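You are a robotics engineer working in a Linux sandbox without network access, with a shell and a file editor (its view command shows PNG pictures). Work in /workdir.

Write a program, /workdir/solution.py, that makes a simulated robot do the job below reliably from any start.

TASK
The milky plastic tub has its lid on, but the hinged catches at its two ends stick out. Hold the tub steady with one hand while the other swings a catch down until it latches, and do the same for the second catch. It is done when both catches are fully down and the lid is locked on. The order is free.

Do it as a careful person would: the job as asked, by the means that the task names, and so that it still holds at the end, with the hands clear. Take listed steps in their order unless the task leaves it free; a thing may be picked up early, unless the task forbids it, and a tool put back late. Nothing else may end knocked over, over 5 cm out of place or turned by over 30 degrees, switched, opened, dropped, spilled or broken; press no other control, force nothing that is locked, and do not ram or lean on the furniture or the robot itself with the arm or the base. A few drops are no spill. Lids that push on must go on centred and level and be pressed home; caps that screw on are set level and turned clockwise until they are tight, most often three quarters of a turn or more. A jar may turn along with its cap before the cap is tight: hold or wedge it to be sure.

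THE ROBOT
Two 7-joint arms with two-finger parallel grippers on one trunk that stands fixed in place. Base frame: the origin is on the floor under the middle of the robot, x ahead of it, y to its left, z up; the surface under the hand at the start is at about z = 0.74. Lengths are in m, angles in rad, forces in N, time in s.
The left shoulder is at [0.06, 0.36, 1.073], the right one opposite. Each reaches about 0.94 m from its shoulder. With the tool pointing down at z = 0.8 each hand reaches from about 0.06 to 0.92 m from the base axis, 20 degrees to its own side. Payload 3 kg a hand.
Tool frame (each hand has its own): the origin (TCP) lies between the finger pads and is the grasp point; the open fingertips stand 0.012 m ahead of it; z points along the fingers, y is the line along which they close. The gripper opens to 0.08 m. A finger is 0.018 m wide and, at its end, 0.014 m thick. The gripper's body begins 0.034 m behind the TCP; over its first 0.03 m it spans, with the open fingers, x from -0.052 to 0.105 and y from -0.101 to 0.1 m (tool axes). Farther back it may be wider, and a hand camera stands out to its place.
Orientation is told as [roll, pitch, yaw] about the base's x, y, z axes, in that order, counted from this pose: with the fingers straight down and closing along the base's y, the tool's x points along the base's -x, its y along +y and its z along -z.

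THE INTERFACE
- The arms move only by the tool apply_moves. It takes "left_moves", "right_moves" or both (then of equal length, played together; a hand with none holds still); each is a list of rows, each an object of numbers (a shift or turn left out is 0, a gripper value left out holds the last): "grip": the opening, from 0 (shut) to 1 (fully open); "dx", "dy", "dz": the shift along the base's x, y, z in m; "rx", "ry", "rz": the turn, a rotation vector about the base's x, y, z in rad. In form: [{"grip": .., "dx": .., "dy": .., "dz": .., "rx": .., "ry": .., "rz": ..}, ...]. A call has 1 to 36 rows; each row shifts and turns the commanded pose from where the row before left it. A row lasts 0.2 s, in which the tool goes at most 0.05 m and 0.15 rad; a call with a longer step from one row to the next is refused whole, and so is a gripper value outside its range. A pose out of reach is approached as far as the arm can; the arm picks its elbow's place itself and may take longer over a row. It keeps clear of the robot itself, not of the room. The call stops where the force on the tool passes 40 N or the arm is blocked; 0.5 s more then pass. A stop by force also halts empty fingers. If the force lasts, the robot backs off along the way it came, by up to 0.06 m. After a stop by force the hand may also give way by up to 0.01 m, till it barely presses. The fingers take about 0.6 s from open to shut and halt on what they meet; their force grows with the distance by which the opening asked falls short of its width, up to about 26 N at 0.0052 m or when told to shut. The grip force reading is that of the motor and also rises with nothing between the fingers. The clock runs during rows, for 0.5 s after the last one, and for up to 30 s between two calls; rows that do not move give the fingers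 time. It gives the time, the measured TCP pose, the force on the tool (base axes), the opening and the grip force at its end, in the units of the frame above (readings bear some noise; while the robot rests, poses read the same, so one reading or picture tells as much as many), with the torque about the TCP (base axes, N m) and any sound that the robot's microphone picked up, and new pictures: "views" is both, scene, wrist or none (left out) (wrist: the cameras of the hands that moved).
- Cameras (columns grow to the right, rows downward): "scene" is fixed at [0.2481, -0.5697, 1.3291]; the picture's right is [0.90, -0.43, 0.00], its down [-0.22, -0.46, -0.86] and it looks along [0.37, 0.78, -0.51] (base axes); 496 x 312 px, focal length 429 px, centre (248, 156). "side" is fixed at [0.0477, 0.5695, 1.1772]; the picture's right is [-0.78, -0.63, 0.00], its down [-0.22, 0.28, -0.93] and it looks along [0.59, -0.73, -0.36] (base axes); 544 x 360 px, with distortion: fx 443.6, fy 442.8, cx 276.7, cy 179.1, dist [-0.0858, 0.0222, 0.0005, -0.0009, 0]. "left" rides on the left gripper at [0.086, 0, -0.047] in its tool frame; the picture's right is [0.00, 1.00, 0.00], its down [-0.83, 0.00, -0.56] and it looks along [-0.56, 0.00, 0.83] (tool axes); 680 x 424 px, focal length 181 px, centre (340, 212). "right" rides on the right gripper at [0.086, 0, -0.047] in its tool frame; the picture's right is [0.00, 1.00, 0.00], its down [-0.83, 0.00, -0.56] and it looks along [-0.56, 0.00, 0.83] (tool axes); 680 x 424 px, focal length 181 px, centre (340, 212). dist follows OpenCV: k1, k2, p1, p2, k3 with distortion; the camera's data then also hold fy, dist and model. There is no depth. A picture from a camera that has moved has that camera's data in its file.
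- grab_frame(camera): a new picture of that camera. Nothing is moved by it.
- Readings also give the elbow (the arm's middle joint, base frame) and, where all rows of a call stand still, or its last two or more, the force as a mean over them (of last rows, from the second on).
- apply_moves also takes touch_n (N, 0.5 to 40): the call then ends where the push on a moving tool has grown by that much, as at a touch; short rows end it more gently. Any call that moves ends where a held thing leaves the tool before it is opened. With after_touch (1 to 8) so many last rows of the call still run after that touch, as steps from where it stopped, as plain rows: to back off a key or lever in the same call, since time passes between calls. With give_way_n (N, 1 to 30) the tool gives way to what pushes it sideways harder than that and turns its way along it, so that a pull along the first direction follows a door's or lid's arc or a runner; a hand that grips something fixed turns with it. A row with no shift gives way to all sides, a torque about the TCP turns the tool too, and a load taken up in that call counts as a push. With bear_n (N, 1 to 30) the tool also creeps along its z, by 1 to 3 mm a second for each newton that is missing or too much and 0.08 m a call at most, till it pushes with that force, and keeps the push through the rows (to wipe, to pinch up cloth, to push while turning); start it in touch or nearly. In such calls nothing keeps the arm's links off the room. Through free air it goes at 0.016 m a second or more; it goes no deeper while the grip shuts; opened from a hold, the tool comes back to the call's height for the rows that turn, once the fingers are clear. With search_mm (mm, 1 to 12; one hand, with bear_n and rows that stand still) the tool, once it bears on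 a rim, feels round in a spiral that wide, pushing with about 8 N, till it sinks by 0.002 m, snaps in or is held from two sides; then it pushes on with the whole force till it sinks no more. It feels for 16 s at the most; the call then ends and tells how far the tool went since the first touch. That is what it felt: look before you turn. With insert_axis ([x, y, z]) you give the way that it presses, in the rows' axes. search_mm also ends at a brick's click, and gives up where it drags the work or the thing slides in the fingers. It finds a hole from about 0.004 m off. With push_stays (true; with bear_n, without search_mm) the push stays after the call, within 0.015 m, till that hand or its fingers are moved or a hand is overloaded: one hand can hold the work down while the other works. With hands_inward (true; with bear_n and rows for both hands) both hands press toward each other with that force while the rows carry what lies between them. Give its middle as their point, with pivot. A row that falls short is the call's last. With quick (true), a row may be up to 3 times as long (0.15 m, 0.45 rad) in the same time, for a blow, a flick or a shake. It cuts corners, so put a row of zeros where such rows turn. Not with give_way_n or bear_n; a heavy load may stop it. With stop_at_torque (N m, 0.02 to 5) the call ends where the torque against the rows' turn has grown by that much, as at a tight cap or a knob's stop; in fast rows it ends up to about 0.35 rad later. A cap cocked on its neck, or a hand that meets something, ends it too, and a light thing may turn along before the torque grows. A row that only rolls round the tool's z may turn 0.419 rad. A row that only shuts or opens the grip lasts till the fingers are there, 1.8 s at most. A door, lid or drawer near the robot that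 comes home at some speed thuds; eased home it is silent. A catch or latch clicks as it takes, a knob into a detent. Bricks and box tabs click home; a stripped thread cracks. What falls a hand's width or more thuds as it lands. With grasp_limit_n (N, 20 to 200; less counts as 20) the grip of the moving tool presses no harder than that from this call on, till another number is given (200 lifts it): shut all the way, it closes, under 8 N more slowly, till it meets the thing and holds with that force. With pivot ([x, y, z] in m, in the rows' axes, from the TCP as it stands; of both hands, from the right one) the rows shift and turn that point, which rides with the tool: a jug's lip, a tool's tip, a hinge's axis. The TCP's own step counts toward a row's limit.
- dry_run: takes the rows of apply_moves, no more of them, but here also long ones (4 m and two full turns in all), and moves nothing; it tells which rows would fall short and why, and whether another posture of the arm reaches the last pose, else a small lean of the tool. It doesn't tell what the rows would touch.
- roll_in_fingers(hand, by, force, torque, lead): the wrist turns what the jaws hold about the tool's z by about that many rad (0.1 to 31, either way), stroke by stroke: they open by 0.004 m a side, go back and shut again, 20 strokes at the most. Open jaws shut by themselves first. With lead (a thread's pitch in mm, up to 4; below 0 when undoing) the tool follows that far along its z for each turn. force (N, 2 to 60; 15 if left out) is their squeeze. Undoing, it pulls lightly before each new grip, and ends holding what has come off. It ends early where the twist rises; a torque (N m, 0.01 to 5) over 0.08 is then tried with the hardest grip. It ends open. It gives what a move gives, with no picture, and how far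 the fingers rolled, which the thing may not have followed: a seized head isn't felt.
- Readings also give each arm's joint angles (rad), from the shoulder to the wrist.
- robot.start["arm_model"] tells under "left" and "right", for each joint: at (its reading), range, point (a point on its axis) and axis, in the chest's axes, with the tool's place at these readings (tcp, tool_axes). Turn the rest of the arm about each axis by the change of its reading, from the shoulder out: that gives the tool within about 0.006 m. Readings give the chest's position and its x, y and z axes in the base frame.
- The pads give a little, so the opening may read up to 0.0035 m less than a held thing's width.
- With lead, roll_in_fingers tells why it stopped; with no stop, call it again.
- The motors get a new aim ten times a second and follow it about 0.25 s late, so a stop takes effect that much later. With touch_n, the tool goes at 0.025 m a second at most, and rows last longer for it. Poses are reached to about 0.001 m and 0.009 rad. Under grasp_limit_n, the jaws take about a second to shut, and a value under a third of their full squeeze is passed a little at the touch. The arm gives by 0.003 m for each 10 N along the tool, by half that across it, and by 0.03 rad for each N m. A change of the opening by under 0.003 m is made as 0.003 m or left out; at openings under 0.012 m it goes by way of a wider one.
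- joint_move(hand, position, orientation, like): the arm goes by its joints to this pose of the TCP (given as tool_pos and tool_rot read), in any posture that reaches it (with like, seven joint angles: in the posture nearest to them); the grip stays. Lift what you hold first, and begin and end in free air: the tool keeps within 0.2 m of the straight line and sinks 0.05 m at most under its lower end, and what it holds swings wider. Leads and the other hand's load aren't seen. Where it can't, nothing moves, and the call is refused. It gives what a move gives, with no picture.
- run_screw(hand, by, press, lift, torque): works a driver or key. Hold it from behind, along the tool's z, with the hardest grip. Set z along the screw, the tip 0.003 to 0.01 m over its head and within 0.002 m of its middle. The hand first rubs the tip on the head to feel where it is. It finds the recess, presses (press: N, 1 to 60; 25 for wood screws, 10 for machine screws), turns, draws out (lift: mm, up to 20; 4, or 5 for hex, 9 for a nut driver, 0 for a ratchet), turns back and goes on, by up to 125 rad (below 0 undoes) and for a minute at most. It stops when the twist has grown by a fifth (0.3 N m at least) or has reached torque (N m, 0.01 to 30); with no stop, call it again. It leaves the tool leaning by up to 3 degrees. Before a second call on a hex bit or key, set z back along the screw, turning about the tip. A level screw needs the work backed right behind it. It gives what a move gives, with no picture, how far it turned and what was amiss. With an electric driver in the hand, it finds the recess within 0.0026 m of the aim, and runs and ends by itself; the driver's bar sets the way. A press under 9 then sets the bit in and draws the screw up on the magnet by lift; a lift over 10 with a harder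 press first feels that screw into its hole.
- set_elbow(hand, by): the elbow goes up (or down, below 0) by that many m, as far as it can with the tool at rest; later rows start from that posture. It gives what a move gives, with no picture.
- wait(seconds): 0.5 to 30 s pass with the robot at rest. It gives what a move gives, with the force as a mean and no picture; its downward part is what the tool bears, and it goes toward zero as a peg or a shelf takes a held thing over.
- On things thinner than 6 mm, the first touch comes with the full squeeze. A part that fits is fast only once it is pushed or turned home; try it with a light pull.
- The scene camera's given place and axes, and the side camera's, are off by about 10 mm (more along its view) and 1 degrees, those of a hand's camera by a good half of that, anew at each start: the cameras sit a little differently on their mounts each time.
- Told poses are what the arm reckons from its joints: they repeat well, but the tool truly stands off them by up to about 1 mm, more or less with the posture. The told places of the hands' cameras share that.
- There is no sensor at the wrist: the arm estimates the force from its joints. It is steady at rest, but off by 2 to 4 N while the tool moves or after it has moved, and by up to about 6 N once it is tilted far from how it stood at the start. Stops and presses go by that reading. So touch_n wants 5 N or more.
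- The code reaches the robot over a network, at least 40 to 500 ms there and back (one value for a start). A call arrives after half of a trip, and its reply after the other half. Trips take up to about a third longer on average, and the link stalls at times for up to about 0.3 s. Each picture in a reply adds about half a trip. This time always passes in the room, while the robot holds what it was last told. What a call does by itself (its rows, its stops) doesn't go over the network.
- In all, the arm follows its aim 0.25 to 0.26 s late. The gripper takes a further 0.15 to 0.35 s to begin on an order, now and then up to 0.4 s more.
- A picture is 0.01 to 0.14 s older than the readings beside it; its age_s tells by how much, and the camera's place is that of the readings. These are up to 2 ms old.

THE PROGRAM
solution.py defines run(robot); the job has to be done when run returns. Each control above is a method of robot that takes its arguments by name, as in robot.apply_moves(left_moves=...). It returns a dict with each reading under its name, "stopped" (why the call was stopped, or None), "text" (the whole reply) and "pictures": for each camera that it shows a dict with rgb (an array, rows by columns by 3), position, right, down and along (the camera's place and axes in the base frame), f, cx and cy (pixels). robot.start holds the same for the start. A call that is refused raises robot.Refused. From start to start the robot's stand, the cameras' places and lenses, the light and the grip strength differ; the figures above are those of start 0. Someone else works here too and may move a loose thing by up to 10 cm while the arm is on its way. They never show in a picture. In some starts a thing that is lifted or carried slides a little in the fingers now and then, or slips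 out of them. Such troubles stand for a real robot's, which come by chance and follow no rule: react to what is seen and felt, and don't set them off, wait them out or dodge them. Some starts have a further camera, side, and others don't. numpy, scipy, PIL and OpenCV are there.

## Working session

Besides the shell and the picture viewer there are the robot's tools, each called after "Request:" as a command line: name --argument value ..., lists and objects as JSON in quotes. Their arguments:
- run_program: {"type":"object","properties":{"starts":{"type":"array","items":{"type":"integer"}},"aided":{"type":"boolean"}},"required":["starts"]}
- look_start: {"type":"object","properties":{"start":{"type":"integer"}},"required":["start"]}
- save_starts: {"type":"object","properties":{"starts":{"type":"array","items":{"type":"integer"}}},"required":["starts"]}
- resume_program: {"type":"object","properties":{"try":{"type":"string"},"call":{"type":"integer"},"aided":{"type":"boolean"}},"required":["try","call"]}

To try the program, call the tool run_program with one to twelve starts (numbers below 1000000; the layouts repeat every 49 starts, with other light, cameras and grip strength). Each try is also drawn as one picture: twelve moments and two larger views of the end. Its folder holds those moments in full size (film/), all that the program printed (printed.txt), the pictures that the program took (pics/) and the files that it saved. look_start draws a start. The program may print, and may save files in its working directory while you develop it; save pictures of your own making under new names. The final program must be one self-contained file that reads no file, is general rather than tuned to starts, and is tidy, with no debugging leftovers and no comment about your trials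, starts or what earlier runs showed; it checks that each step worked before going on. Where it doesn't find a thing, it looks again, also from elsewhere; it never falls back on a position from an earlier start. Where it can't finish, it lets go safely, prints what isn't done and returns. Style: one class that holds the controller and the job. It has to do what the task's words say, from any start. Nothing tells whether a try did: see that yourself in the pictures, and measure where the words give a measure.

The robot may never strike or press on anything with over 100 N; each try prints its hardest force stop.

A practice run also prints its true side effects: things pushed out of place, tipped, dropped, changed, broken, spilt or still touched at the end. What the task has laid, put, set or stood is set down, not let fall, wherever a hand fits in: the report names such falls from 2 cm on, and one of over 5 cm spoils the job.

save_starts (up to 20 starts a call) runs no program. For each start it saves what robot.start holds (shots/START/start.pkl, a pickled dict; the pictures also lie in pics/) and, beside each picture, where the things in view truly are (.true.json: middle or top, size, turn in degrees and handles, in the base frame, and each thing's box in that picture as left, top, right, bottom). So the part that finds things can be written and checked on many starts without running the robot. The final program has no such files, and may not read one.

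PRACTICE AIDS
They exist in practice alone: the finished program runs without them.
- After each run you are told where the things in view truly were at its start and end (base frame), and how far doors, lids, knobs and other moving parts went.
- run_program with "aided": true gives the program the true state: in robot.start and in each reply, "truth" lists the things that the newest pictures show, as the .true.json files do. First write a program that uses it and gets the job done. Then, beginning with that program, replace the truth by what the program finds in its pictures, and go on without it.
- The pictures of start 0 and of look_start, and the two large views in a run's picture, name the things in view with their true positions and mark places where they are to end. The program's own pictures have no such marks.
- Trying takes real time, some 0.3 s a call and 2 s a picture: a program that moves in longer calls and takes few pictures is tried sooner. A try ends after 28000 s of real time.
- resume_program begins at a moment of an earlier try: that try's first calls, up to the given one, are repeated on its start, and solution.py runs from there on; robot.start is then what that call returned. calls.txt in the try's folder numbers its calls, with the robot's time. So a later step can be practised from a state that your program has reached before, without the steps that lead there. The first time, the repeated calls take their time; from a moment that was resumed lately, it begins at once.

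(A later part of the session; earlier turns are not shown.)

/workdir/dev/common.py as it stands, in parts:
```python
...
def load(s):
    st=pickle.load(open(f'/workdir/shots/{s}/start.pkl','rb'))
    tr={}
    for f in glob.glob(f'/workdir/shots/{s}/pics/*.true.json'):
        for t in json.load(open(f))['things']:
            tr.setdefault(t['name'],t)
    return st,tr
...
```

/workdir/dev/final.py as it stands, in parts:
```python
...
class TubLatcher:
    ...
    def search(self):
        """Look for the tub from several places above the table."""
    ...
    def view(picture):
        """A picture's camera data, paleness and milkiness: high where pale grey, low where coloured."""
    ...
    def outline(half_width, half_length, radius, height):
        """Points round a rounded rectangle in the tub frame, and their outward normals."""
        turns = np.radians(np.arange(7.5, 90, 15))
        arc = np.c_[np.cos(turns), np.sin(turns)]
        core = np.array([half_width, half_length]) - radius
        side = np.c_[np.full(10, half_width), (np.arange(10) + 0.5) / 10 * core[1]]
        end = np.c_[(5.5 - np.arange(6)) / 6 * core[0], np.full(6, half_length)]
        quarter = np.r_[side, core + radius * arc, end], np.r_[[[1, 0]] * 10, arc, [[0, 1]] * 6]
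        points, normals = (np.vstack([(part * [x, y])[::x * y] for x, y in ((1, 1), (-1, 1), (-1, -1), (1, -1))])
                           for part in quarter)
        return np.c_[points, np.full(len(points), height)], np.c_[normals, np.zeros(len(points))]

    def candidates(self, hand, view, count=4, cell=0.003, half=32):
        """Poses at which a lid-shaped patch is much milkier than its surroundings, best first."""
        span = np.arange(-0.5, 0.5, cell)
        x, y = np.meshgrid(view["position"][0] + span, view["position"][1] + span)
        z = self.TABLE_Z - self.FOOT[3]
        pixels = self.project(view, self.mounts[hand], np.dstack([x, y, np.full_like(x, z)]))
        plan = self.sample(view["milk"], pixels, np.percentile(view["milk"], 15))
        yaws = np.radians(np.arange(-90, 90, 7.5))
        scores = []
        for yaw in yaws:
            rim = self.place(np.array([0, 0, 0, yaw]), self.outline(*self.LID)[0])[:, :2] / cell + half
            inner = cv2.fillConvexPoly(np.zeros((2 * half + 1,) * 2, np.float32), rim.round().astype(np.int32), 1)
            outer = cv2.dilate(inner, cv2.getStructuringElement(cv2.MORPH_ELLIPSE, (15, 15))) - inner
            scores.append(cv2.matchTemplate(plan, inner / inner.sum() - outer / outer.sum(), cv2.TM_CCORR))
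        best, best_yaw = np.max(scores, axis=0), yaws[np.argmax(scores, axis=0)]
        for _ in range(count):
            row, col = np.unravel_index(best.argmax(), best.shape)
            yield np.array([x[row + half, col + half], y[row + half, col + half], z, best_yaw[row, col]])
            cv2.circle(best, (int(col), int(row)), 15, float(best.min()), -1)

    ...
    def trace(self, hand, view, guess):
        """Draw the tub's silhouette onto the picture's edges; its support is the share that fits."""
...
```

View /workdir/runs/010_start203/film.png

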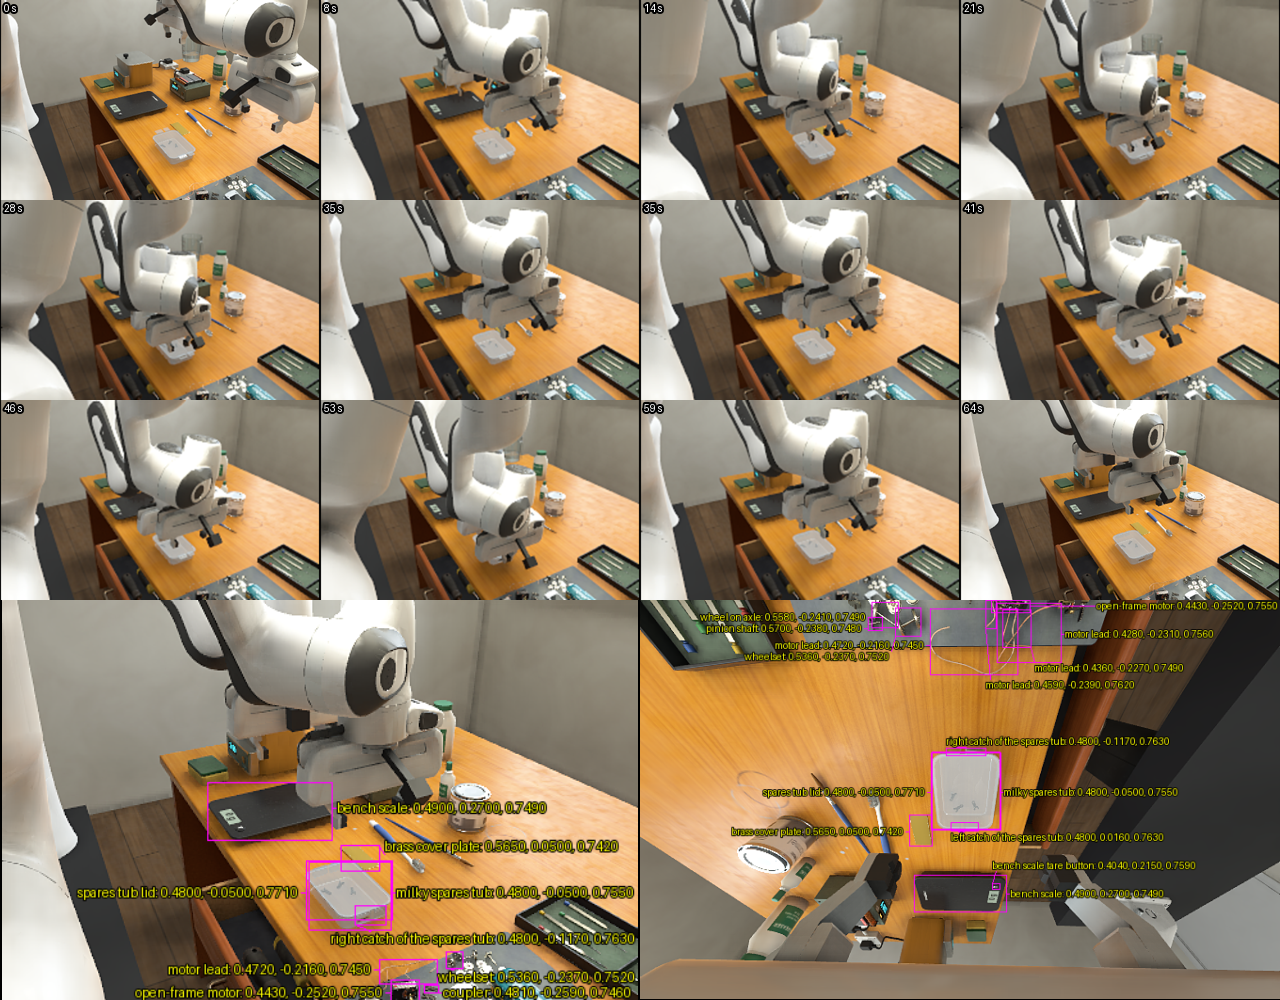

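```bash
cd /workdir && python3 - <<'E'
s=open('dev/final.py').read()
s=s.replace('''        quarter = np.r_[side, core + radius * arc, end], np.r_[[[1, 0]] * 10, arc, [[0, 1]] * 6]
        points, normals = (np.vstack([(part * [x, y])[::x * y] for x, y in ((1, 1), (-1, 1), (-1, -1), (1, -1))])
                           for part in quarter)
''','''        quarter = np.r_[side, core + radius * arc, end], np.r_[[[1, 0]] * 10, arc, [[0, 1]] * 6]
        mirrors = (1, 1), (-1, 1), (-1, -1), (1, -1)
        points, normals = (np.vstack([(part * [x, y])[::x * y] for x, y in mirrors]) for part in quarter)
''')
s=s.replace('''            inner = cv2.fillConvexPoly(np.zeros((2 * half + 1,) * 2, np.float32), rim.round().astype(np.int32), 1)
''','''            inner = np.zeros((2 * half + 1, 2 * half + 1), np.float32)
            cv2.fillConvexPoly(inner, rim.round().astype(np.int32), 1)
''')
open('dev/final.py','w').write(s)
E
cat > dev/t12.py <<'E'
import sys, json, types, glob, re, warnings, collections, traceback, numpy as np, cv2
sys.path.insert(0,'/workdir/dev')
from final import TubLatcher
from multiprocessing import Pool
def readpic(f):
    p=json.load(open(f[:-4]+'.json')); p['rgb']=cv2.imread(f)[...,::-1].copy(); return p
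files=[f for f in sorted(glob.glob('/workdir/runs/010*/pics/*.png')+glob.glob('/workdir/runs/006_start1[23]/pics/*.png')) if re.search('left|right',f)]
def one(seed):
    rng=np.random.default_rng(seed); out=collections.Counter()
    warnings.simplefilter('error')
    for _ in range(60):
        f=files[rng.integers(len(files))]; p=readpic(f)
        if rng.random()<0.1: p['rgb']=rng.integers(0,256,p['rgb'].shape).astype(np.uint8)
        c=TubLatcher(types.SimpleNamespace(start=None)); v=c.view(p)
        for _ in range(40):
            g=np.r_[v['position'][:2]+rng.uniform(-1,1,2)*rng.choice([.12,.5]),.772,rng.uniform(-3,3)]
            try: c.trace('left',v,g); out['ok']+=1
            except Exception as e:
                out[f"{type(e).__name__} {str(e)[:70]} depth {round(float((g[:3]-v['position'])@v['axes'][2]),2)}"]+=1
    return out
if __name__=='__main__':
    with Pool(2) as p: print(sum(p.map(one,range(4)),collections.Counter()))
E
time OMP_NUM_THREADS=1 python3 dev/t12.py
```

```text
Counter({'ok': 9600})Exception ignored in: <_io.FileIO name='/workdir/runs/010_start205/pics/024_left.json' mode='rb' closefd=True>
Exception ignored in: <_io.FileIO name='/workdir/runs/010_start202/pics/007_left.json' mode='rb' closefd=True>
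Traceback (most recent call last):
Traceback (most recent call last):
  File "/workdir/dev/t12.py", line 6, in readpic
  File "/workdir/dev/t12.py", line 6, in readpic
    p=json.load(open(f[:-4]+'.json')); p['rgb']=cv2.imread(f)[...,::-1].copy(); return p
ResourceWarning: unclosed file <_io.TextIOWrapper name='/workdir/runs/010_start205/pics/024_left.json' mode='r' encoding='UTF-8'>
ResourceWarning: unclosed file <_io.TextIOWrapper name='/workdir/runs/010_start202/pics/007_left.json' mode='r' encoding='UTF-8'>
Exception ignored in: <_io.FileIO name='/workdir/runs/006_start12/pics/017_right.json' mode='rb' closefd=True>
Traceback (most recent call last):
  File "/workdir/dev/t12.py", line 6, in readpic
    p=json.load(open(f[:-4]+'.json')); p['rgb']=cv2.imread(f)[...,::-1].copy(); return p
ResourceWarning: unclosed file <_io.TextIOWrapper name='/workdir/runs/006_start12/pics/017_right.json' mode='r' encoding='UTF-8'>
Exception ignored in: <_io.FileIO name='/workdir/runs/010_start203/pics/002_left.json' mode='rb' closefd=True>
Traceback (most recent call last):
  File "/workdir/dev/t12.py", line 6, in readpic
    p=json.load(open(f[:-4]+'.json')); p['rgb']=cv2.imread(f)[...,::-1].copy(); return p
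ResourceWarning: unclosed file <_io.TextIOWrapper name='/workdir/runs/010_start203/pics/002_left.json' mode='r' encoding='UTF-8'>
Exception ignored in: <_io.FileIO name='/workdir/runs/010_start202/pics/039_right.json' mode='rb' closefd=True>
Traceback (most recent call last):
  File "/workdir/dev/t12.py", line 6, in readpic
    p=json.load(open(f[:-4]+'.json')); p['rgb']=cv2.imread(f)[...,::-1].copy(); return p
ResourceWarning: unclosed file <_io.TextIOWrapper name='/workdir/runs/010_start202/pics/039_right.json' mode='r' encoding='UTF-8'>
Exception ignored in: <_io.FileIO name='/workdir/runs/006_start13/pics/004_left.json' mode='rb' closefd=True>
Traceback (most recent call last):
  File "/workdir/dev/t12.py", line 6, in readpic
    p=json.load(open(f[:-4]+'.json')); p['rgb']=cv2.imread(f)[...,::-1].copy(); return p
ResourceWarning: unclosed file <_io.TextIOWrapper name='/workdir/runs/006_start13/pics/004_left.json' mode='r' encoding='UTF-8'>
Exception ignored in: <_io.FileIO name='/workdir/runs/006_start13/pics/001_left.json' mode='rb' closefd=True>
Traceback (most recent call last):
  File "/workdir/dev/t12.py", line 6, in readpic
    p=json.load(open(f[:-4]+'.json')); p['rgb']=cv2.imread(f)[...,::-1].copy(); return p
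ResourceWarning: unclosed file <_io.TextIOWrapper name='/workdir/runs/006_start13/pics/001_left.json' mode='r' encoding='UTF-8'>
Exception ignored in: <_io.FileIO name='/workdir/runs/010_start206/pics/000_left.json' mode='rb' closefd=True>
Traceback (most recent call last):
  File "/workdir/dev/t12.py", line 6, in readpic
    p=json.load(open(f[:-4]+'.json')); p['rgb']=cv2.imread(f)[...,::-1].copy(); return p
ResourceWarning: unclosed file <_io.TextIOWrapper name='/workdir/runs/010_start206/pics/000_left.json' mode='r' encoding='UTF-8'>
Exception ignored in: <_io.FileIO name='/workdir/runs/010_start206/pics/007_left.json' mode='rb' closefd=True>
Traceback (most recent call last):
  File "/workdir/dev/t12.py", line 6, in readpic
    p=json.load(open(f[:-4]+'.json')); p['rgb']=cv2.imread(f)[...,::-1].copy(); return p
ResourceWarning: unclosed file <_io.TextIOWrapper name='/workdir/runs/010_start206/pics/007_left.json' mode='r' encoding='UTF-8'>
Exception ignored in: <_io.FileIO name='/workdir/runs/010_start203/pics/007_right.json' mode='rb' closefd=True>
Traceback (most recent call last):
  File "/workdir/dev/t12.py", line 6, in readpic
    p=json.load(open(f[:-4]+'.json')); p['rgb']=cv2.imread(f)[...,::-1].copy(); return p
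ResourceWarning: unclosed file <_io.TextIOWrapper name='/workdir/runs/010_start203/pics/007_right.json' mode='r' encoding='UTF-8'>
Exception ignored in: <_io.FileIO name='/workdir/runs/010_start204/pics/025_left.json' mode='rb' closefd=True>
Traceback (most recent call last):
  File "/workdir/dev/t12.py", line 6, in readpic
    p=json.load(open(f[:-4]+'.json')); p['rgb']=cv2.imread(f)[...,::-1].copy(); return p
ResourceWarning: unclosed file <_io.TextIOWrapper name='/workdir/runs/010_start204/pics/025_left.json' mode='r' encoding='UTF-8'>
Exception ignored in: <_io.FileIO name='/workdir/runs/010_start203/pics/024_left.json' mode='rb' closefd=True>
Traceback (most recent call last):
  File "/workdir/dev/t12.py", line 6, in readpic
    p=json.load(open(f[:-4]+'.json')); p['rgb']=cv2.imread(f)[...,::-1].copy(); return p
ResourceWarning: unclosed file <_io.TextIOWrapper name='/workdir/runs/010_start203/pics/024_left.json' mode='r' encoding='UTF-8'>
Exception ignored in: <_io.FileIO name='/workdir/runs/010_start204/pics/008_left.json' mode='rb' closefd=True>
Traceback (most recent call last):
  File "/workdir/dev/t12.py", line 6, in readpic
    p=json.load(open(f[:-4]+'.json')); p['rgb']=cv2.imread(f)[...,::-1].copy(); return p
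ResourceWarning: unclosed file <_io.TextIOWrapper name='/workdir/runs/010_start204/pics/008_left.json' mode='r' encoding='UTF-8'>
Exception ignored in: <_io.FileIO name='/workdir/runs/006_start12/pics/019_left.json' mode='rb' closefd=True>
Traceback (most recent call last):
  File "/workdir/dev/t12.py", line 6, in readpic
    p=json.load(open(f[:-4]+'.json')); p['rgb']=cv2.imread(f)[...,::-1].copy(); return p
ResourceWarning: unclosed file <_io.TextIOWrapper name='/workdir/runs/006_start12/pics/019_left.json' mode='r' encoding='UTF-8'>
Exception ignored in: <_io.FileIO name='/workdir/runs/006_start13/pics/032_left.json' mode='rb' closefd=True>
Traceback (most recent call last):
  File "/workdir/dev/t12.py", line 6, in readpic
    p=json.load(open(f[:-4]+'.json')); p['rgb']=cv2.imread(f)[...,::-1].copy(); return p
ResourceWarning: unclosed file <_io.TextIOWrapper name='/workdir/runs/006_start13/pics/032_left.json' mode='r' encoding='UTF-8'>
Exception ignored in: <_io.FileIO name='/workdir/runs/010_start201/pics/021_left.json' mode='rb' closefd=True>
Traceback (most recent call last):
  File "/workdir/dev/t12.py", line 6, in readpic
    p=json.load(open(f[:-4]+'.json')); p['rgb']=cv2.imread(f)[...,::-1].copy(); return p
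ResourceWarning: unclosed file <_io.TextIOWrapper name='/workdir/runs/010_start201/pics/021_left.json' mode='r' encoding='UTF-8'>
Exception ignored in: <_io.FileIO name='/workdir/runs/006_start13/pics/006_right.json' mode='rb' closefd=True>
Traceback (most recent call last):
  File "/workdir/dev/t12.py", line 6, in readpic
    p=json.load(open(f[:-4]+'.json')); p['rgb']=cv2.imread(f)[...,::-1].copy(); return p
ResourceWarning: unclosed file <_io.TextIOWrapper name='/workdir/runs/006_start13/pics/006_right.json' mode='r' encoding='UTF-8'>
Exception ignored in: <_io.FileIO name='/workdir/runs/006_start12/pics/000_right.json' mode='rb' closefd=True>
Traceback (most recent call last):
  File "/workdir/dev/t12.py", line 6, in readpic
    p=json.load(open(f[:-4]+'.json')); p['rgb']=cv2.imread(f)[...,::-1].copy(); return p
ResourceWarning: unclosed file <_io.TextIOWrapper name='/workdir/runs/006_start12/pics/000_right.json' mode='r' encoding='UTF-8'>
Exception ignored in: <_io.FileIO name='/workdir/runs/010_start201/pics/038_right.json' mode='rb' closefd=True>
Traceback (most recent call last):
  File "/workdir/dev/t12.py", line 6, in readpic
    p=json.load(open(f[:-4]+'.json')); p['rgb']=cv2.imread(f)[...,::-1].copy(); return p
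ResourceWarning: unclosed file <_io.TextIOWrapper name='/workdir/runs/010_start201/pics/038_right.json' mode='r' encoding='UTF-8'>
Exception ignored in: <_io.FileIO name='/workdir/runs/006_start13/pics/004_right.json' mode='rb' closefd=True>
Traceback (most recent call last):
  File "/workdir/dev/t12.py", line 6, in readpic
    p=json.load(open(f[:-4]+'.json')); p['rgb']=cv2.imread(f)[...,::-1].copy(); return p
ResourceWarning: unclosed file <_io.TextIOWrapper name='/workdir/runs/006_start13/pics/004_right.json' mode='r' encoding='UTF-8'>
Exception ignored in: <_io.FileIO name='/workdir/runs/006_start12/pics/001_left.json' mode='rb' closefd=True>
Traceback (most recent call last):
  File "/workdir/dev/t12.py", line 6, in readpic
    p=json.load(open(f[:-4]+'.json')); p['rgb']=cv2.imread(f)[...,::-1].copy(); return p
ResourceWarning: unclosed file <_io.TextIOWrapper name='/workdir/runs/006_start12/pics/001_left.json' mode='r' encoding='UTF-8'>
Exception ignored in: <_io.FileIO name='/workdir/runs/010_start205/pics/040_left.json' mode='rb' closefd=True>
Traceback (most recent call last):
  File "/workdir/dev/t12.py", line 6, in readpic
    p=json.load(open(f[:-4]+'.json')); p['rgb']=cv2.imread(f)[...,::-1].copy(); return p
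ResourceWarning: unclosed file <_io.TextIOWrapper name='/workdir/runs/010_start205/pics/040_left.json' mode='r' encoding='UTF-8'>
Exception ignored in: <_io.FileIO name='/workdir/runs/006_start13/pics/034_right.json' mode='rb' closefd=True>
Traceback (most recent call last):
  File "/workdir/dev/t12.py", line 6, in readpic
    p=json.load(open(f[:-4]+'.json')); p['rgb']=cv2.imread(f)[...,::-1].copy(); return p
ResourceWarning: unclosed file <_io.TextIOWrapper name='/workdir/runs/006_start13/pics/034_right.json' mode='r' encoding='UTF-8'>
Exception ignored in: <_io.FileIO name='/workdir/runs/006_start12/pics/005_left.json' mode='rb' closefd=True>
Traceback (most recent call last):
  File "/workdir/dev/t12.py", line 6, in readpic
    p=json.load(open(f[:-4]+'.json')); p['rgb']=cv2.imread(f)[...,::-1].copy(); return p
ResourceWarning: unclosed file <_io.TextIOWrapper name='/workdir/runs/006_start12/pics/005_left.json' mode='r' encoding='UTF-8'>
Exception ignored in: <_io.FileIO name='/workdir/runs/010_start205/pics/023_right.json' mode='rb' closefd=True>
Traceback (most recent call last):
  File "/workdir/dev/t12.py", line 6, in readpic
    p=json.load(open(f[:-4]+'.json')); p['rgb']=cv2.imread(f)[...,::-1].copy(); return p
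ResourceWarning: unclosed file <_io.TextIOWrapper name='/workdir/runs/010_start205/pics/023_right.json' mode='r' encoding='UTF-8'>
Exception ignored in: <_io.FileIO name='/workdir/runs/006_start12/pics/001_left.json' mode='rb' closefd=True>
Traceback (most recent call last):
  File "/workdir/dev/t12.py", line 6, in readpic
    p=json.load(open(f[:-4]+'.json')); p['rgb']=cv2.imread(f)[...,::-1].copy(); return p
ResourceWarning: unclosed file <_io.TextIOWrapper name='/workdir/runs/006_start12/pics/001_left.json' mode='r' encoding='UTF-8'>
Exception ignored in: <_io.FileIO name='/workdir/runs/010_start206/pics/007_right.json' mode='rb' closefd=True>
Traceback (most recent call last):
  File "/workdir/dev/t12.py", line 6, in readpic
    p=json.load(open(f[:-4]+'.json')); p['rgb']=cv2.imread(f)[...,::-1].copy(); return p
ResourceWarning: unclosed file <_io.TextIOWrapper name='/workdir/runs/010_start206/pics/007_right.json' mode='r' encoding='UTF-8'>
Exception ignored in: <_io.FileIO name='/workdir/runs/010_start206/pics/005_right.json' mode='rb' closefd=True>
Traceback (most recent call last):
  File "/workdir/dev/t12.py", line 6, in readpic
    p=json.load(open(f[:-4]+'.json')); p['rgb']=cv2.imread(f)[...,::-1].copy(); return p
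ResourceWarning: unclosed file <_io.TextIOWrapper name='/workdir/runs/010_start206/pics/005_right.json' mode='r' encoding='UTF-8'>
Exception ignored in: <_io.FileIO name='/workdir/runs/006_start12/pics/011_right.json' mode='rb' closefd=True>
Traceback (most recent call last):
  File "/workdir/dev/t12.py", line 6, in readpic
    p=json.load(open(f[:-4]+'.json')); p['rgb']=cv2.imread(f)[...,::-1].copy(); return p
ResourceWarning: unclosed file <_io.TextIOWrapper name='/workdir/runs/006_start12/pics/011_right.json' mode='r' encoding='UTF-8'>
Exception ignored in: <_io.FileIO name='/workdir/runs/010_start202/pics/000_right.json' mode='rb' closefd=True>
Traceback (most recent call last):
  File "/workdir/dev/t12.py", line 6, in readpic
    p=json.load(open(f[:-4]+'.json')); p['rgb']=cv2.imread(f)[...,::-1].copy(); return p
ResourceWarning: unclosed file <_io.TextIOWrapper name='/workdir/runs/010_start202/pics/000_right.json' mode='r' encoding='UTF-8'>
Exception ignored in: <_io.FileIO name='/workdir/runs/010_start204/pics/008_left.json' mode='rb' closefd=True>
Traceback (most recent call last):
  File "/workdir/dev/t12.py", line 6, in readpic
    p=json.load(open(f[:-4]+'.json')); p['rgb']=cv2.imread(f)[...,::-1].copy(); return p
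ResourceWarning: unclosed file <_io.TextIOWrapper name='/workdir/runs/010_start204/pics/008_left.json' mode='r' encoding='UTF-8'>
Exception ignored in: <_io.FileIO name='/workdir/runs/010_start205/pics/000_left.json' mode='rb' closefd=True>
Traceback (most recent call last):
  File "/workdir/dev/t12.py", line 6, in readpic
    p=json.load(open(f[:-4]+'.json')); p['rgb']=cv2.imread(f)[...,::-1].copy(); return p
ResourceWarning: unclosed file <_io.TextIOWrapper name='/workdir/runs/010_start205/pics/000_left.json' mode='r' encoding='UTF-8'>
Exception ignored in: <_io.FileIO name='/workdir/runs/010_start205/pics/005_left.json' mode='rb' closefd=True>
Traceback (most recent call last):
  File "/workdir/dev/t12.py", line 6, in readpic
    p=json.load(open(f[:-4]+'.json')); p['rgb']=cv2.imread(f)[...,::-1].copy(); return p
ResourceWarning: unclosed file <_io.TextIOWrapper name='/workdir/runs/010_start205/pics/005_left.json' mode='r' encoding='UTF-8'>
Exception ignored in: <_io.FileIO name='/workdir/runs/010_start206/pics/002_left.json' mode='rb' closefd=True>
Traceback (most recent call last):
  File "/workdir/dev/t12.py", line 6, in readpic
    p=json.load(open(f[:-4]+'.json')); p['rgb']=cv2.imread(f)[...,::-1].copy(); return p
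ResourceWarning: unclosed file <_io.TextIOWrapper name='/workdir/runs/010_start206/pics/002_left.json' mode='r' encoding='UTF-8'>
Exception ignored in: <_io.FileIO name='/workdir/runs/010_start203/pics/040_left.json' mode='rb' closefd=True>
Traceback (most recent call last):
  File "/workdir/dev/t12.py", line 6, in readpic
    p=json.load(open(f[:-4]+'.json')); p['rgb']=cv2.imread(f)[...,::-1].copy(); return p
ResourceWarning: unclosed file <_io.TextIOWrapper name='/workdir/runs/010_start203/pics/040_left.json' mode='r' encoding='UTF-8'>
Exception ignored in: <_io.FileIO name='/workdir/runs/010_start203/pics/024_left.json' mode='rb' closefd=True>
Traceback (most recent call last):
  File "/workdir/dev/t12.py", line 6, in readpic
    p=json.load(open(f[:-4]+'.json')); p['rgb']=cv2.imread(f)[...,::-1].copy(); return p
ResourceWarning: unclosed file <_io.TextIOWrapper name='/workdir/runs/010_start203/pics/024_left.json' mode='r' encoding='UTF-8'>
Exception ignored in: <_io.FileIO name='/workdir/runs/010_start203/pics/006_right.json' mode='rb' closefd=True>
< truncated lines 182-1020 >
...>
Exception ignored in: <_io.FileIO name='/workdir/runs/006_start12/pics/000_right.json' mode='rb' closefd=True>
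Traceback (most recent call last):
  File "/workdir/dev/t12.py", line 6, in readpic
    p=json.load(open(f[:-4]+'.json')); p['rgb']=cv2.imread(f)[...,::-1].copy(); return p
ResourceWarning: unclosed file <_io.TextIOWrapper name='/workdir/runs/006_start12/pics/000_right.json' mode='r' encoding='UTF-8'>
Exception ignored in: <_io.FileIO name='/workdir/runs/010_start202/pics/005_right.json' mode='rb' closefd=True>
Traceback (most recent call last):
  File "/workdir/dev/t12.py", line 6, in readpic
    p=json.load(open(f[:-4]+'.json')); p['rgb']=cv2.imread(f)[...,::-1].copy(); return p
ResourceWarning: unclosed file <_io.TextIOWrapper name='/workdir/runs/010_start202/pics/005_right.json' mode='r' encoding='UTF-8'>
Exception ignored in: <_io.FileIO name='/workdir/runs/010_start204/pics/039_left.json' mode='rb' closefd=True>
Traceback (most recent call last):
  File "/workdir/dev/t12.py", line 6, in readpic
    p=json.load(open(f[:-4]+'.json')); p['rgb']=cv2.imread(f)[...,::-1].copy(); return p
ResourceWarning: unclosed file <_io.TextIOWrapper name='/workdir/runs/010_start204/pics/039_left.json' mode='r' encoding='UTF-8'>
Exception ignored in: <_io.FileIO name='/workdir/runs/006_start13/pics/005_right.json' mode='rb' closefd=True>
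Traceback (most recent call last):
  File "/workdir/dev/t12.py", line 6, in readpic
    p=json.load(open(f[:-4]+'.json')); p['rgb']=cv2.imread(f)[...,::-1].copy(); return p
ResourceWarning: unclosed file <_io.TextIOWrapper name='/workdir/runs/006_start13/pics/005_right.json' mode='r' encoding='UTF-8'>
Exception ignored in: <_io.FileIO name='/workdir/runs/010_start203/pics/007_right.json' mode='rb' closefd=True>
Traceback (most recent call last):
  File "/workdir/dev/t12.py", line 6, in readpic
    p=json.load(open(f[:-4]+'.json')); p['rgb']=cv2.imread(f)[...,::-1].copy(); return p
ResourceWarning: unclosed file <_io.TextIOWrapper name='/workdir/runs/010_start203/pics/007_right.json' mode='r' encoding='UTF-8'>
Exception ignored in: <_io.FileIO name='/workdir/runs/010_start202/pics/007_right.json' mode='rb' closefd=True>
Traceback (most recent call last):
  File "/workdir/dev/t12.py", line 6, in readpic
    p=json.load(open(f[:-4]+'.json')); p['rgb']=cv2.imread(f)[...,::-1].copy(); return p
ResourceWarning: unclosed file <_io.TextIOWrapper name='/workdir/runs/010_start202/pics/007_right.json' mode='r' encoding='UTF-8'>
Exception ignored in: <_io.FileIO name='/workdir/runs/010_start205/pics/038_left.json' mode='rb' closefd=True>
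Traceback (most recent call last):
  File "/workdir/dev/t12.py", line 6, in readpic
    p=json.load(open(f[:-4]+'.json')); p['rgb']=cv2.imread(f)[...,::-1].copy(); return p
ResourceWarning: unclosed file <_io.TextIOWrapper name='/workdir/runs/010_start205/pics/038_left.json' mode='r' encoding='UTF-8'>
Exception ignored in: <_io.FileIO name='/workdir/runs/006_start13/pics/034_right.json' mode='rb' closefd=True>
Traceback (most recent call last):
  File "/workdir/dev/t12.py", line 6, in readpic
    p=json.load(open(f[:-4]+'.json')); p['rgb']=cv2.imread(f)[...,::-1].copy(); return p
ResourceWarning: unclosed file <_io.TextIOWrapper name='/workdir/runs/006_start13/pics/034_right.json' mode='r' encoding='UTF-8'>
Exception ignored in: <_io.FileIO name='/workdir/runs/010_start201/pics/040_left.json' mode='rb' closefd=True>
Traceback (most recent call last):
  File "/workdir/dev/t12.py", line 6, in readpic
    p=json.load(open(f[:-4]+'.json')); p['rgb']=cv2.imread(f)[...,::-1].copy(); return p
ResourceWarning: unclosed file <_io.TextIOWrapper name='/workdir/runs/010_start201/pics/040_left.json' mode='r' encoding='UTF-8'>
Exception ignored in: <_io.FileIO name='/workdir/runs/006_start13/pics/001_left.json' mode='rb' closefd=True>
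Traceback (most recent call last):
  File "/workdir/dev/t12.py", line 6, in readpic
    p=json.load(open(f[:-4]+'.json')); p['rgb']=cv2.imread(f)[...,::-1].copy(); return p
ResourceWarning: unclosed file <_io.TextIOWrapper name='/workdir/runs/006_start13/pics/001_left.json' mode='r' encoding='UTF-8'>
Exception ignored in: <_io.FileIO name='/workdir/runs/010_start201/pics/005_left.json' mode='rb' closefd=True>
Traceback (most recent call last):
  File "/workdir/dev/t12.py", line 6, in readpic
    p=json.load(open(f[:-4]+'.json')); p['rgb']=cv2.imread(f)[...,::-1].copy(); return p
ResourceWarning: unclosed file <_io.TextIOWrapper name='/workdir/runs/010_start201/pics/005_left.json' mode='r' encoding='UTF-8'>
Exception ignored in: <_io.FileIO name='/workdir/runs/010_start201/pics/006_right.json' mode='rb' closefd=True>
Traceback (most recent call last):
  File "/workdir/dev/t12.py", line 6, in readpic
    p=json.load(open(f[:-4]+'.json')); p['rgb']=cv2.imread(f)[...,::-1].copy(); return p
ResourceWarning: unclosed file <_io.TextIOWrapper name='/workdir/runs/010_start201/pics/006_right.json' mode='r' encoding='UTF-8'>
Exception ignored in: <_io.FileIO name='/workdir/runs/010_start206/pics/038_left.json' mode='rb' closefd=True>
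Traceback (most recent call last):
  File "/workdir/dev/t12.py", line 6, in readpic
    p=json.load(open(f[:-4]+'.json')); p['rgb']=cv2.imread(f)[...,::-1].copy(); return p
ResourceWarning: unclosed file <_io.TextIOWrapper name='/workdir/runs/010_start206/pics/038_left.json' mode='r' encoding='UTF-8'>
Exception ignored in: <_io.FileIO name='/workdir/runs/010_start206/pics/040_left.json' mode='rb' closefd=True>
Traceback (most recent call last):
  File "/workdir/dev/t12.py", line 6, in readpic
    p=json.load(open(f[:-4]+'.json')); p['rgb']=cv2.imread(f)[...,::-1].copy(); return p
ResourceWarning: unclosed file <_io.TextIOWrapper name='/workdir/runs/010_start206/pics/040_left.json' mode='r' encoding='UTF-8'>
Exception ignored in: <_io.FileIO name='/workdir/runs/010_start203/pics/000_left.json' mode='rb' closefd=True>
Traceback (most recent call last):
  File "/workdir/dev/t12.py", line 6, in readpic
    p=json.load(open(f[:-4]+'.json')); p['rgb']=cv2.imread(f)[...,::-1].copy(); return p
ResourceWarning: unclosed file <_io.TextIOWrapper name='/workdir/runs/010_start203/pics/000_left.json' mode='r' encoding='UTF-8'>
Exception ignored in: <_io.FileIO name='/workdir/runs/010_start203/pics/000_right.json' mode='rb' closefd=True>
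Traceback (most recent call last):
  File "/workdir/dev/t12.py", line 6, in readpic
    p=json.load(open(f[:-4]+'.json')); p['rgb']=cv2.imread(f)[...,::-1].copy(); return p
ResourceWarning: unclosed file <_io.TextIOWrapper name='/workdir/runs/010_start203/pics/000_right.json' mode='r' encoding='UTF-8'>
Exception ignored in: <_io.FileIO name='/workdir/runs/010_start206/pics/007_left.json' mode='rb' closefd=True>
Traceback (most recent call last):
  File "/workdir/dev/t12.py", line 6, in readpic
    p=json.load(open(f[:-4]+'.json')); p['rgb']=cv2.imread(f)[...,::-1].copy(); return p
ResourceWarning: unclosed file <_io.TextIOWrapper name='/workdir/runs/010_start206/pics/007_left.json' mode='r' encoding='UTF-8'>
Exception ignored in: <_io.FileIO name='/workdir/runs/010_start203/pics/006_left.json' mode='rb' closefd=True>
Traceback (most recent call last):
  File "/workdir/dev/t12.py", line 6, in readpic
    p=json.load(open(f[:-4]+'.json')); p['rgb']=cv2.imread(f)[...,::-1].copy(); return p
ResourceWarning: unclosed file <_io.TextIOWrapper name='/workdir/runs/010_start203/pics/006_left.json' mode='r' encoding='UTF-8'>
Exception ignored in: <_io.FileIO name='/workdir/runs/010_start204/pics/041_left.json' mode='rb' closefd=True>
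Traceback (most recent call last):
  File "/workdir/dev/t12.py", line 6, in readpic
    p=json.load(open(f[:-4]+'.json')); p['rgb']=cv2.imread(f)[...,::-1].copy(); return p
ResourceWarning: unclosed file <_io.TextIOWrapper name='/workdir/runs/010_start204/pics/041_left.json' mode='r' encoding='UTF-8'>
Exception ignored in: <_io.FileIO name='/workdir/runs/010_start205/pics/002_left.json' mode='rb' closefd=True>
Traceback (most recent call last):
  File "/workdir/dev/t12.py", line 6, in readpic
    p=json.load(open(f[:-4]+'.json')); p['rgb']=cv2.imread(f)[...,::-1].copy(); return p
ResourceWarning: unclosed file <_io.TextIOWrapper name='/workdir/runs/010_start205/pics/002_left.json' mode='r' encoding='UTF-8'>
Exception ignored in: <_io.FileIO name='/workdir/runs/006_start12/pics/019_right.json' mode='rb' closefd=True>
Traceback (most recent call last):
  File "/workdir/dev/t12.py", line 6, in readpic
    p=json.load(open(f[:-4]+'.json')); p['rgb']=cv2.imread(f)[...,::-1].copy(); return p
ResourceWarning: unclosed file <_io.TextIOWrapper name='/workdir/runs/006_start12/pics/019_right.json' mode='r' encoding='UTF-8'>
Exception ignored in: <_io.FileIO name='/workdir/runs/010_start202/pics/005_left.json' mode='rb' closefd=True>
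Traceback (most recent call last):
  File "/workdir/dev/t12.py", line 6, in readpic
    p=json.load(open(f[:-4]+'.json')); p['rgb']=cv2.imread(f)[...,::-1].copy(); return p
ResourceWarning: unclosed file <_io.TextIOWrapper name='/workdir/runs/010_start202/pics/005_left.json' mode='r' encoding='UTF-8'>
Exception ignored in: <_io.FileIO name='/workdir/runs/010_start202/pics/000_left.json' mode='rb' closefd=True>
Traceback (most recent call last):
  File "/workdir/dev/t12.py", line 6, in readpic
    p=json.load(open(f[:-4]+'.json')); p['rgb']=cv2.imread(f)[...,::-1].copy(); return p
ResourceWarning: unclosed file <_io.TextIOWrapper name='/workdir/runs/010_start202/pics/000_left.json' mode='r' encoding='UTF-8'>
Exception ignored in: <_io.FileIO name='/workdir/runs/006_start12/pics/036_right.json' mode='rb' closefd=True>
Traceback (most recent call last):
  File "/workdir/dev/t12.py", line 6, in readpic
    p=json.load(open(f[:-4]+'.json')); p['rgb']=cv2.imread(f)[...,::-1].copy(); return p
ResourceWarning: unclosed file <_io.TextIOWrapper name='/workdir/runs/006_start12/pics/036_right.json' mode='r' encoding='UTF-8'>
Exception ignored in: <_io.FileIO name='/workdir/runs/010_start205/pics/024_right.json' mode='rb' closefd=True>
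Traceback (most recent call last):
  File "/workdir/dev/t12.py", line 6, in readpic
    p=json.load(open(f[:-4]+'.json')); p['rgb']=cv2.imread(f)[...,::-1].copy(); return p
ResourceWarning: unclosed file <_io.TextIOWrapper name='/workdir/runs/010_start205/pics/024_right.json' mode='r' encoding='UTF-8'>
Exception ignored in: <_io.FileIO name='/workdir/runs/006_start12/pics/001_right.json' mode='rb' closefd=True>
Traceback (most recent call last):
  File "/workdir/dev/t12.py", line 6, in readpic
    p=json.load(open(f[:-4]+'.json')); p['rgb']=cv2.imread(f)[...,::-1].copy(); return p
ResourceWarning: unclosed file <_io.TextIOWrapper name='/workdir/runs/006_start12/pics/001_right.json' mode='r' encoding='UTF-8'>
Exception ignored in: <_io.FileIO name='/workdir/runs/010_start202/pics/005_left.json' mode='rb' closefd=True>
Traceback (most recent call last):
  File "/workdir/dev/t12.py", line 6, in readpic
    p=json.load(open(f[:-4]+'.json')); p['rgb']=cv2.imread(f)[...,::-1].copy(); return p
ResourceWarning: unclosed file <_io.TextIOWrapper name='/workdir/runs/010_start202/pics/005_left.json' mode='r' encoding='UTF-8'>
Exception ignored in: <_io.FileIO name='/workdir/runs/010_start206/pics/007_left.json' mode='rb' closefd=True>
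Traceback (most recent call last):
  File "/workdir/dev/t12.py", line 6, in readpic
    p=json.load(open(f[:-4]+'.json')); p['rgb']=cv2.imread(f)[...,::-1].copy(); return p
ResourceWarning: unclosed file <_io.TextIOWrapper name='/workdir/runs/010_start206/pics/007_left.json' mode='r' encoding='UTF-8'>
Exception ignored in: <_io.FileIO name='/workdir/runs/010_start206/pics/000_left.json' mode='rb' closefd=True>
Traceback (most recent call last):
  File "/workdir/dev/t12.py", line 6, in readpic
    p=json.load(open(f[:-4]+'.json')); p['rgb']=cv2.imread(f)[...,::-1].copy(); return p
ResourceWarning: unclosed file <_io.TextIOWrapper name='/workdir/runs/010_start206/pics/000_left.json' mode='r' encoding='UTF-8'>
Exception ignored in: <_io.FileIO name='/workdir/runs/010_start206/pics/005_right.json' mode='rb' closefd=True>
Traceback (most recent call last):
  File "/workdir/dev/t12.py", line 6, in readpic
    p=json.load(open(f[:-4]+'.json')); p['rgb']=cv2.imread(f)[...,::-1].copy(); return p
ResourceWarning: unclosed file <_io.TextIOWrapper name='/workdir/runs/010_start206/pics/005_right.json' mode='r' encoding='UTF-8'>
Exception ignored in: <_io.FileIO name='/workdir/runs/010_start206/pics/024_left.json' mode='rb' closefd=True>
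Traceback (most recent call last):
  File "/workdir/dev/t12.py", line 6, in readpic
    p=json.load(open(f[:-4]+'.json')); p['rgb']=cv2.imread(f)[...,::-1].copy(); return p
ResourceWarning: unclosed file <_io.TextIOWrapper name='/workdir/runs/010_start206/pics/024_left.json' mode='r' encoding='UTF-8'>
Exception ignored in: <_io.FileIO name='/workdir/runs/010_start202/pics/038_left.json' mode='rb' closefd=True>
Traceback (most recent call last):
  File "/workdir/dev/t12.py", line 6, in readpic
    p=json.load(open(f[:-4]+'.json')); p['rgb']=cv2.imread(f)[...,::-1].copy(); return p
ResourceWarning: unclosed file <_io.TextIOWrapper name='/workdir/runs/010_start202/pics/038_left.json' mode='r' encoding='UTF-8'>
Exception ignored in: <_io.FileIO name='/workdir/runs/006_start12/pics/001_left.json' mode='rb' closefd=True>
Traceback (most recent call last):
  File "/workdir/dev/t12.py", line 6, in readpic
    p=json.load(open(f[:-4]+'.json')); p['rgb']=cv2.imread(f)[...,::-1].copy(); return p
ResourceWarning: unclosed file <_io.TextIOWrapper name='/workdir/runs/006_start12/pics/001_left.json' mode='r' encoding='UTF-8'>
Exception ignored in: <_io.FileIO name='/workdir/runs/010_start202/pics/013_left.json' mode='rb' closefd=True>
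Traceback (most recent call last):
  File "/workdir/dev/t12.py", line 6, in readpic
    p=json.load(open(f[:-4]+'.json')); p['rgb']=cv2.imread(f)[...,::-1].copy(); return p
ResourceWarning: unclosed file <_io.TextIOWrapper name='/workdir/runs/010_start202/pics/013_left.json' mode='r' encoding='UTF-8'>
Exception ignored in: <_io.FileIO name='/workdir/runs/010_start205/pics/002_left.json' mode='rb' closefd=True>
Traceback (most recent call last):
  File "/workdir/dev/t12.py", line 6, in readpic
    p=json.load(open(f[:-4]+'.json')); p['rgb']=cv2.imread(f)[...,::-1].copy(); return p
ResourceWarning: unclosed file <_io.TextIOWrapper name='/workdir/runs/010_start205/pics/002_left.json' mode='r' encoding='UTF-8'>
Exception ignored in: <_io.FileIO name='/workdir/runs/010_start204/pics/000_right.json' mode='rb' closefd=True>
Traceback (most recent call last):
  File "/workdir/dev/t12.py", line 6, in readpic
    p=json.load(open(f[:-4]+'.json')); p['rgb']=cv2.imread(f)[...,::-1].copy(); return p
ResourceWarning: unclosed file <_io.TextIOWrapper name='/workdir/runs/010_start204/pics/000_right.json' mode='r' encoding='UTF-8'>

real	1m57.198s
user	3m49.169s
sys	0m0.210s
```

```bash
cd /workdir && cp dev/final.py solution.py && awk 'length>110' solution.py; grep -nE "open\(|truth|pickle|imwrite|TODO" solution.py; md5sum solution.py
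```

```text
b4146981c568d2ca6495c7b4d09a0587  solution.py
```

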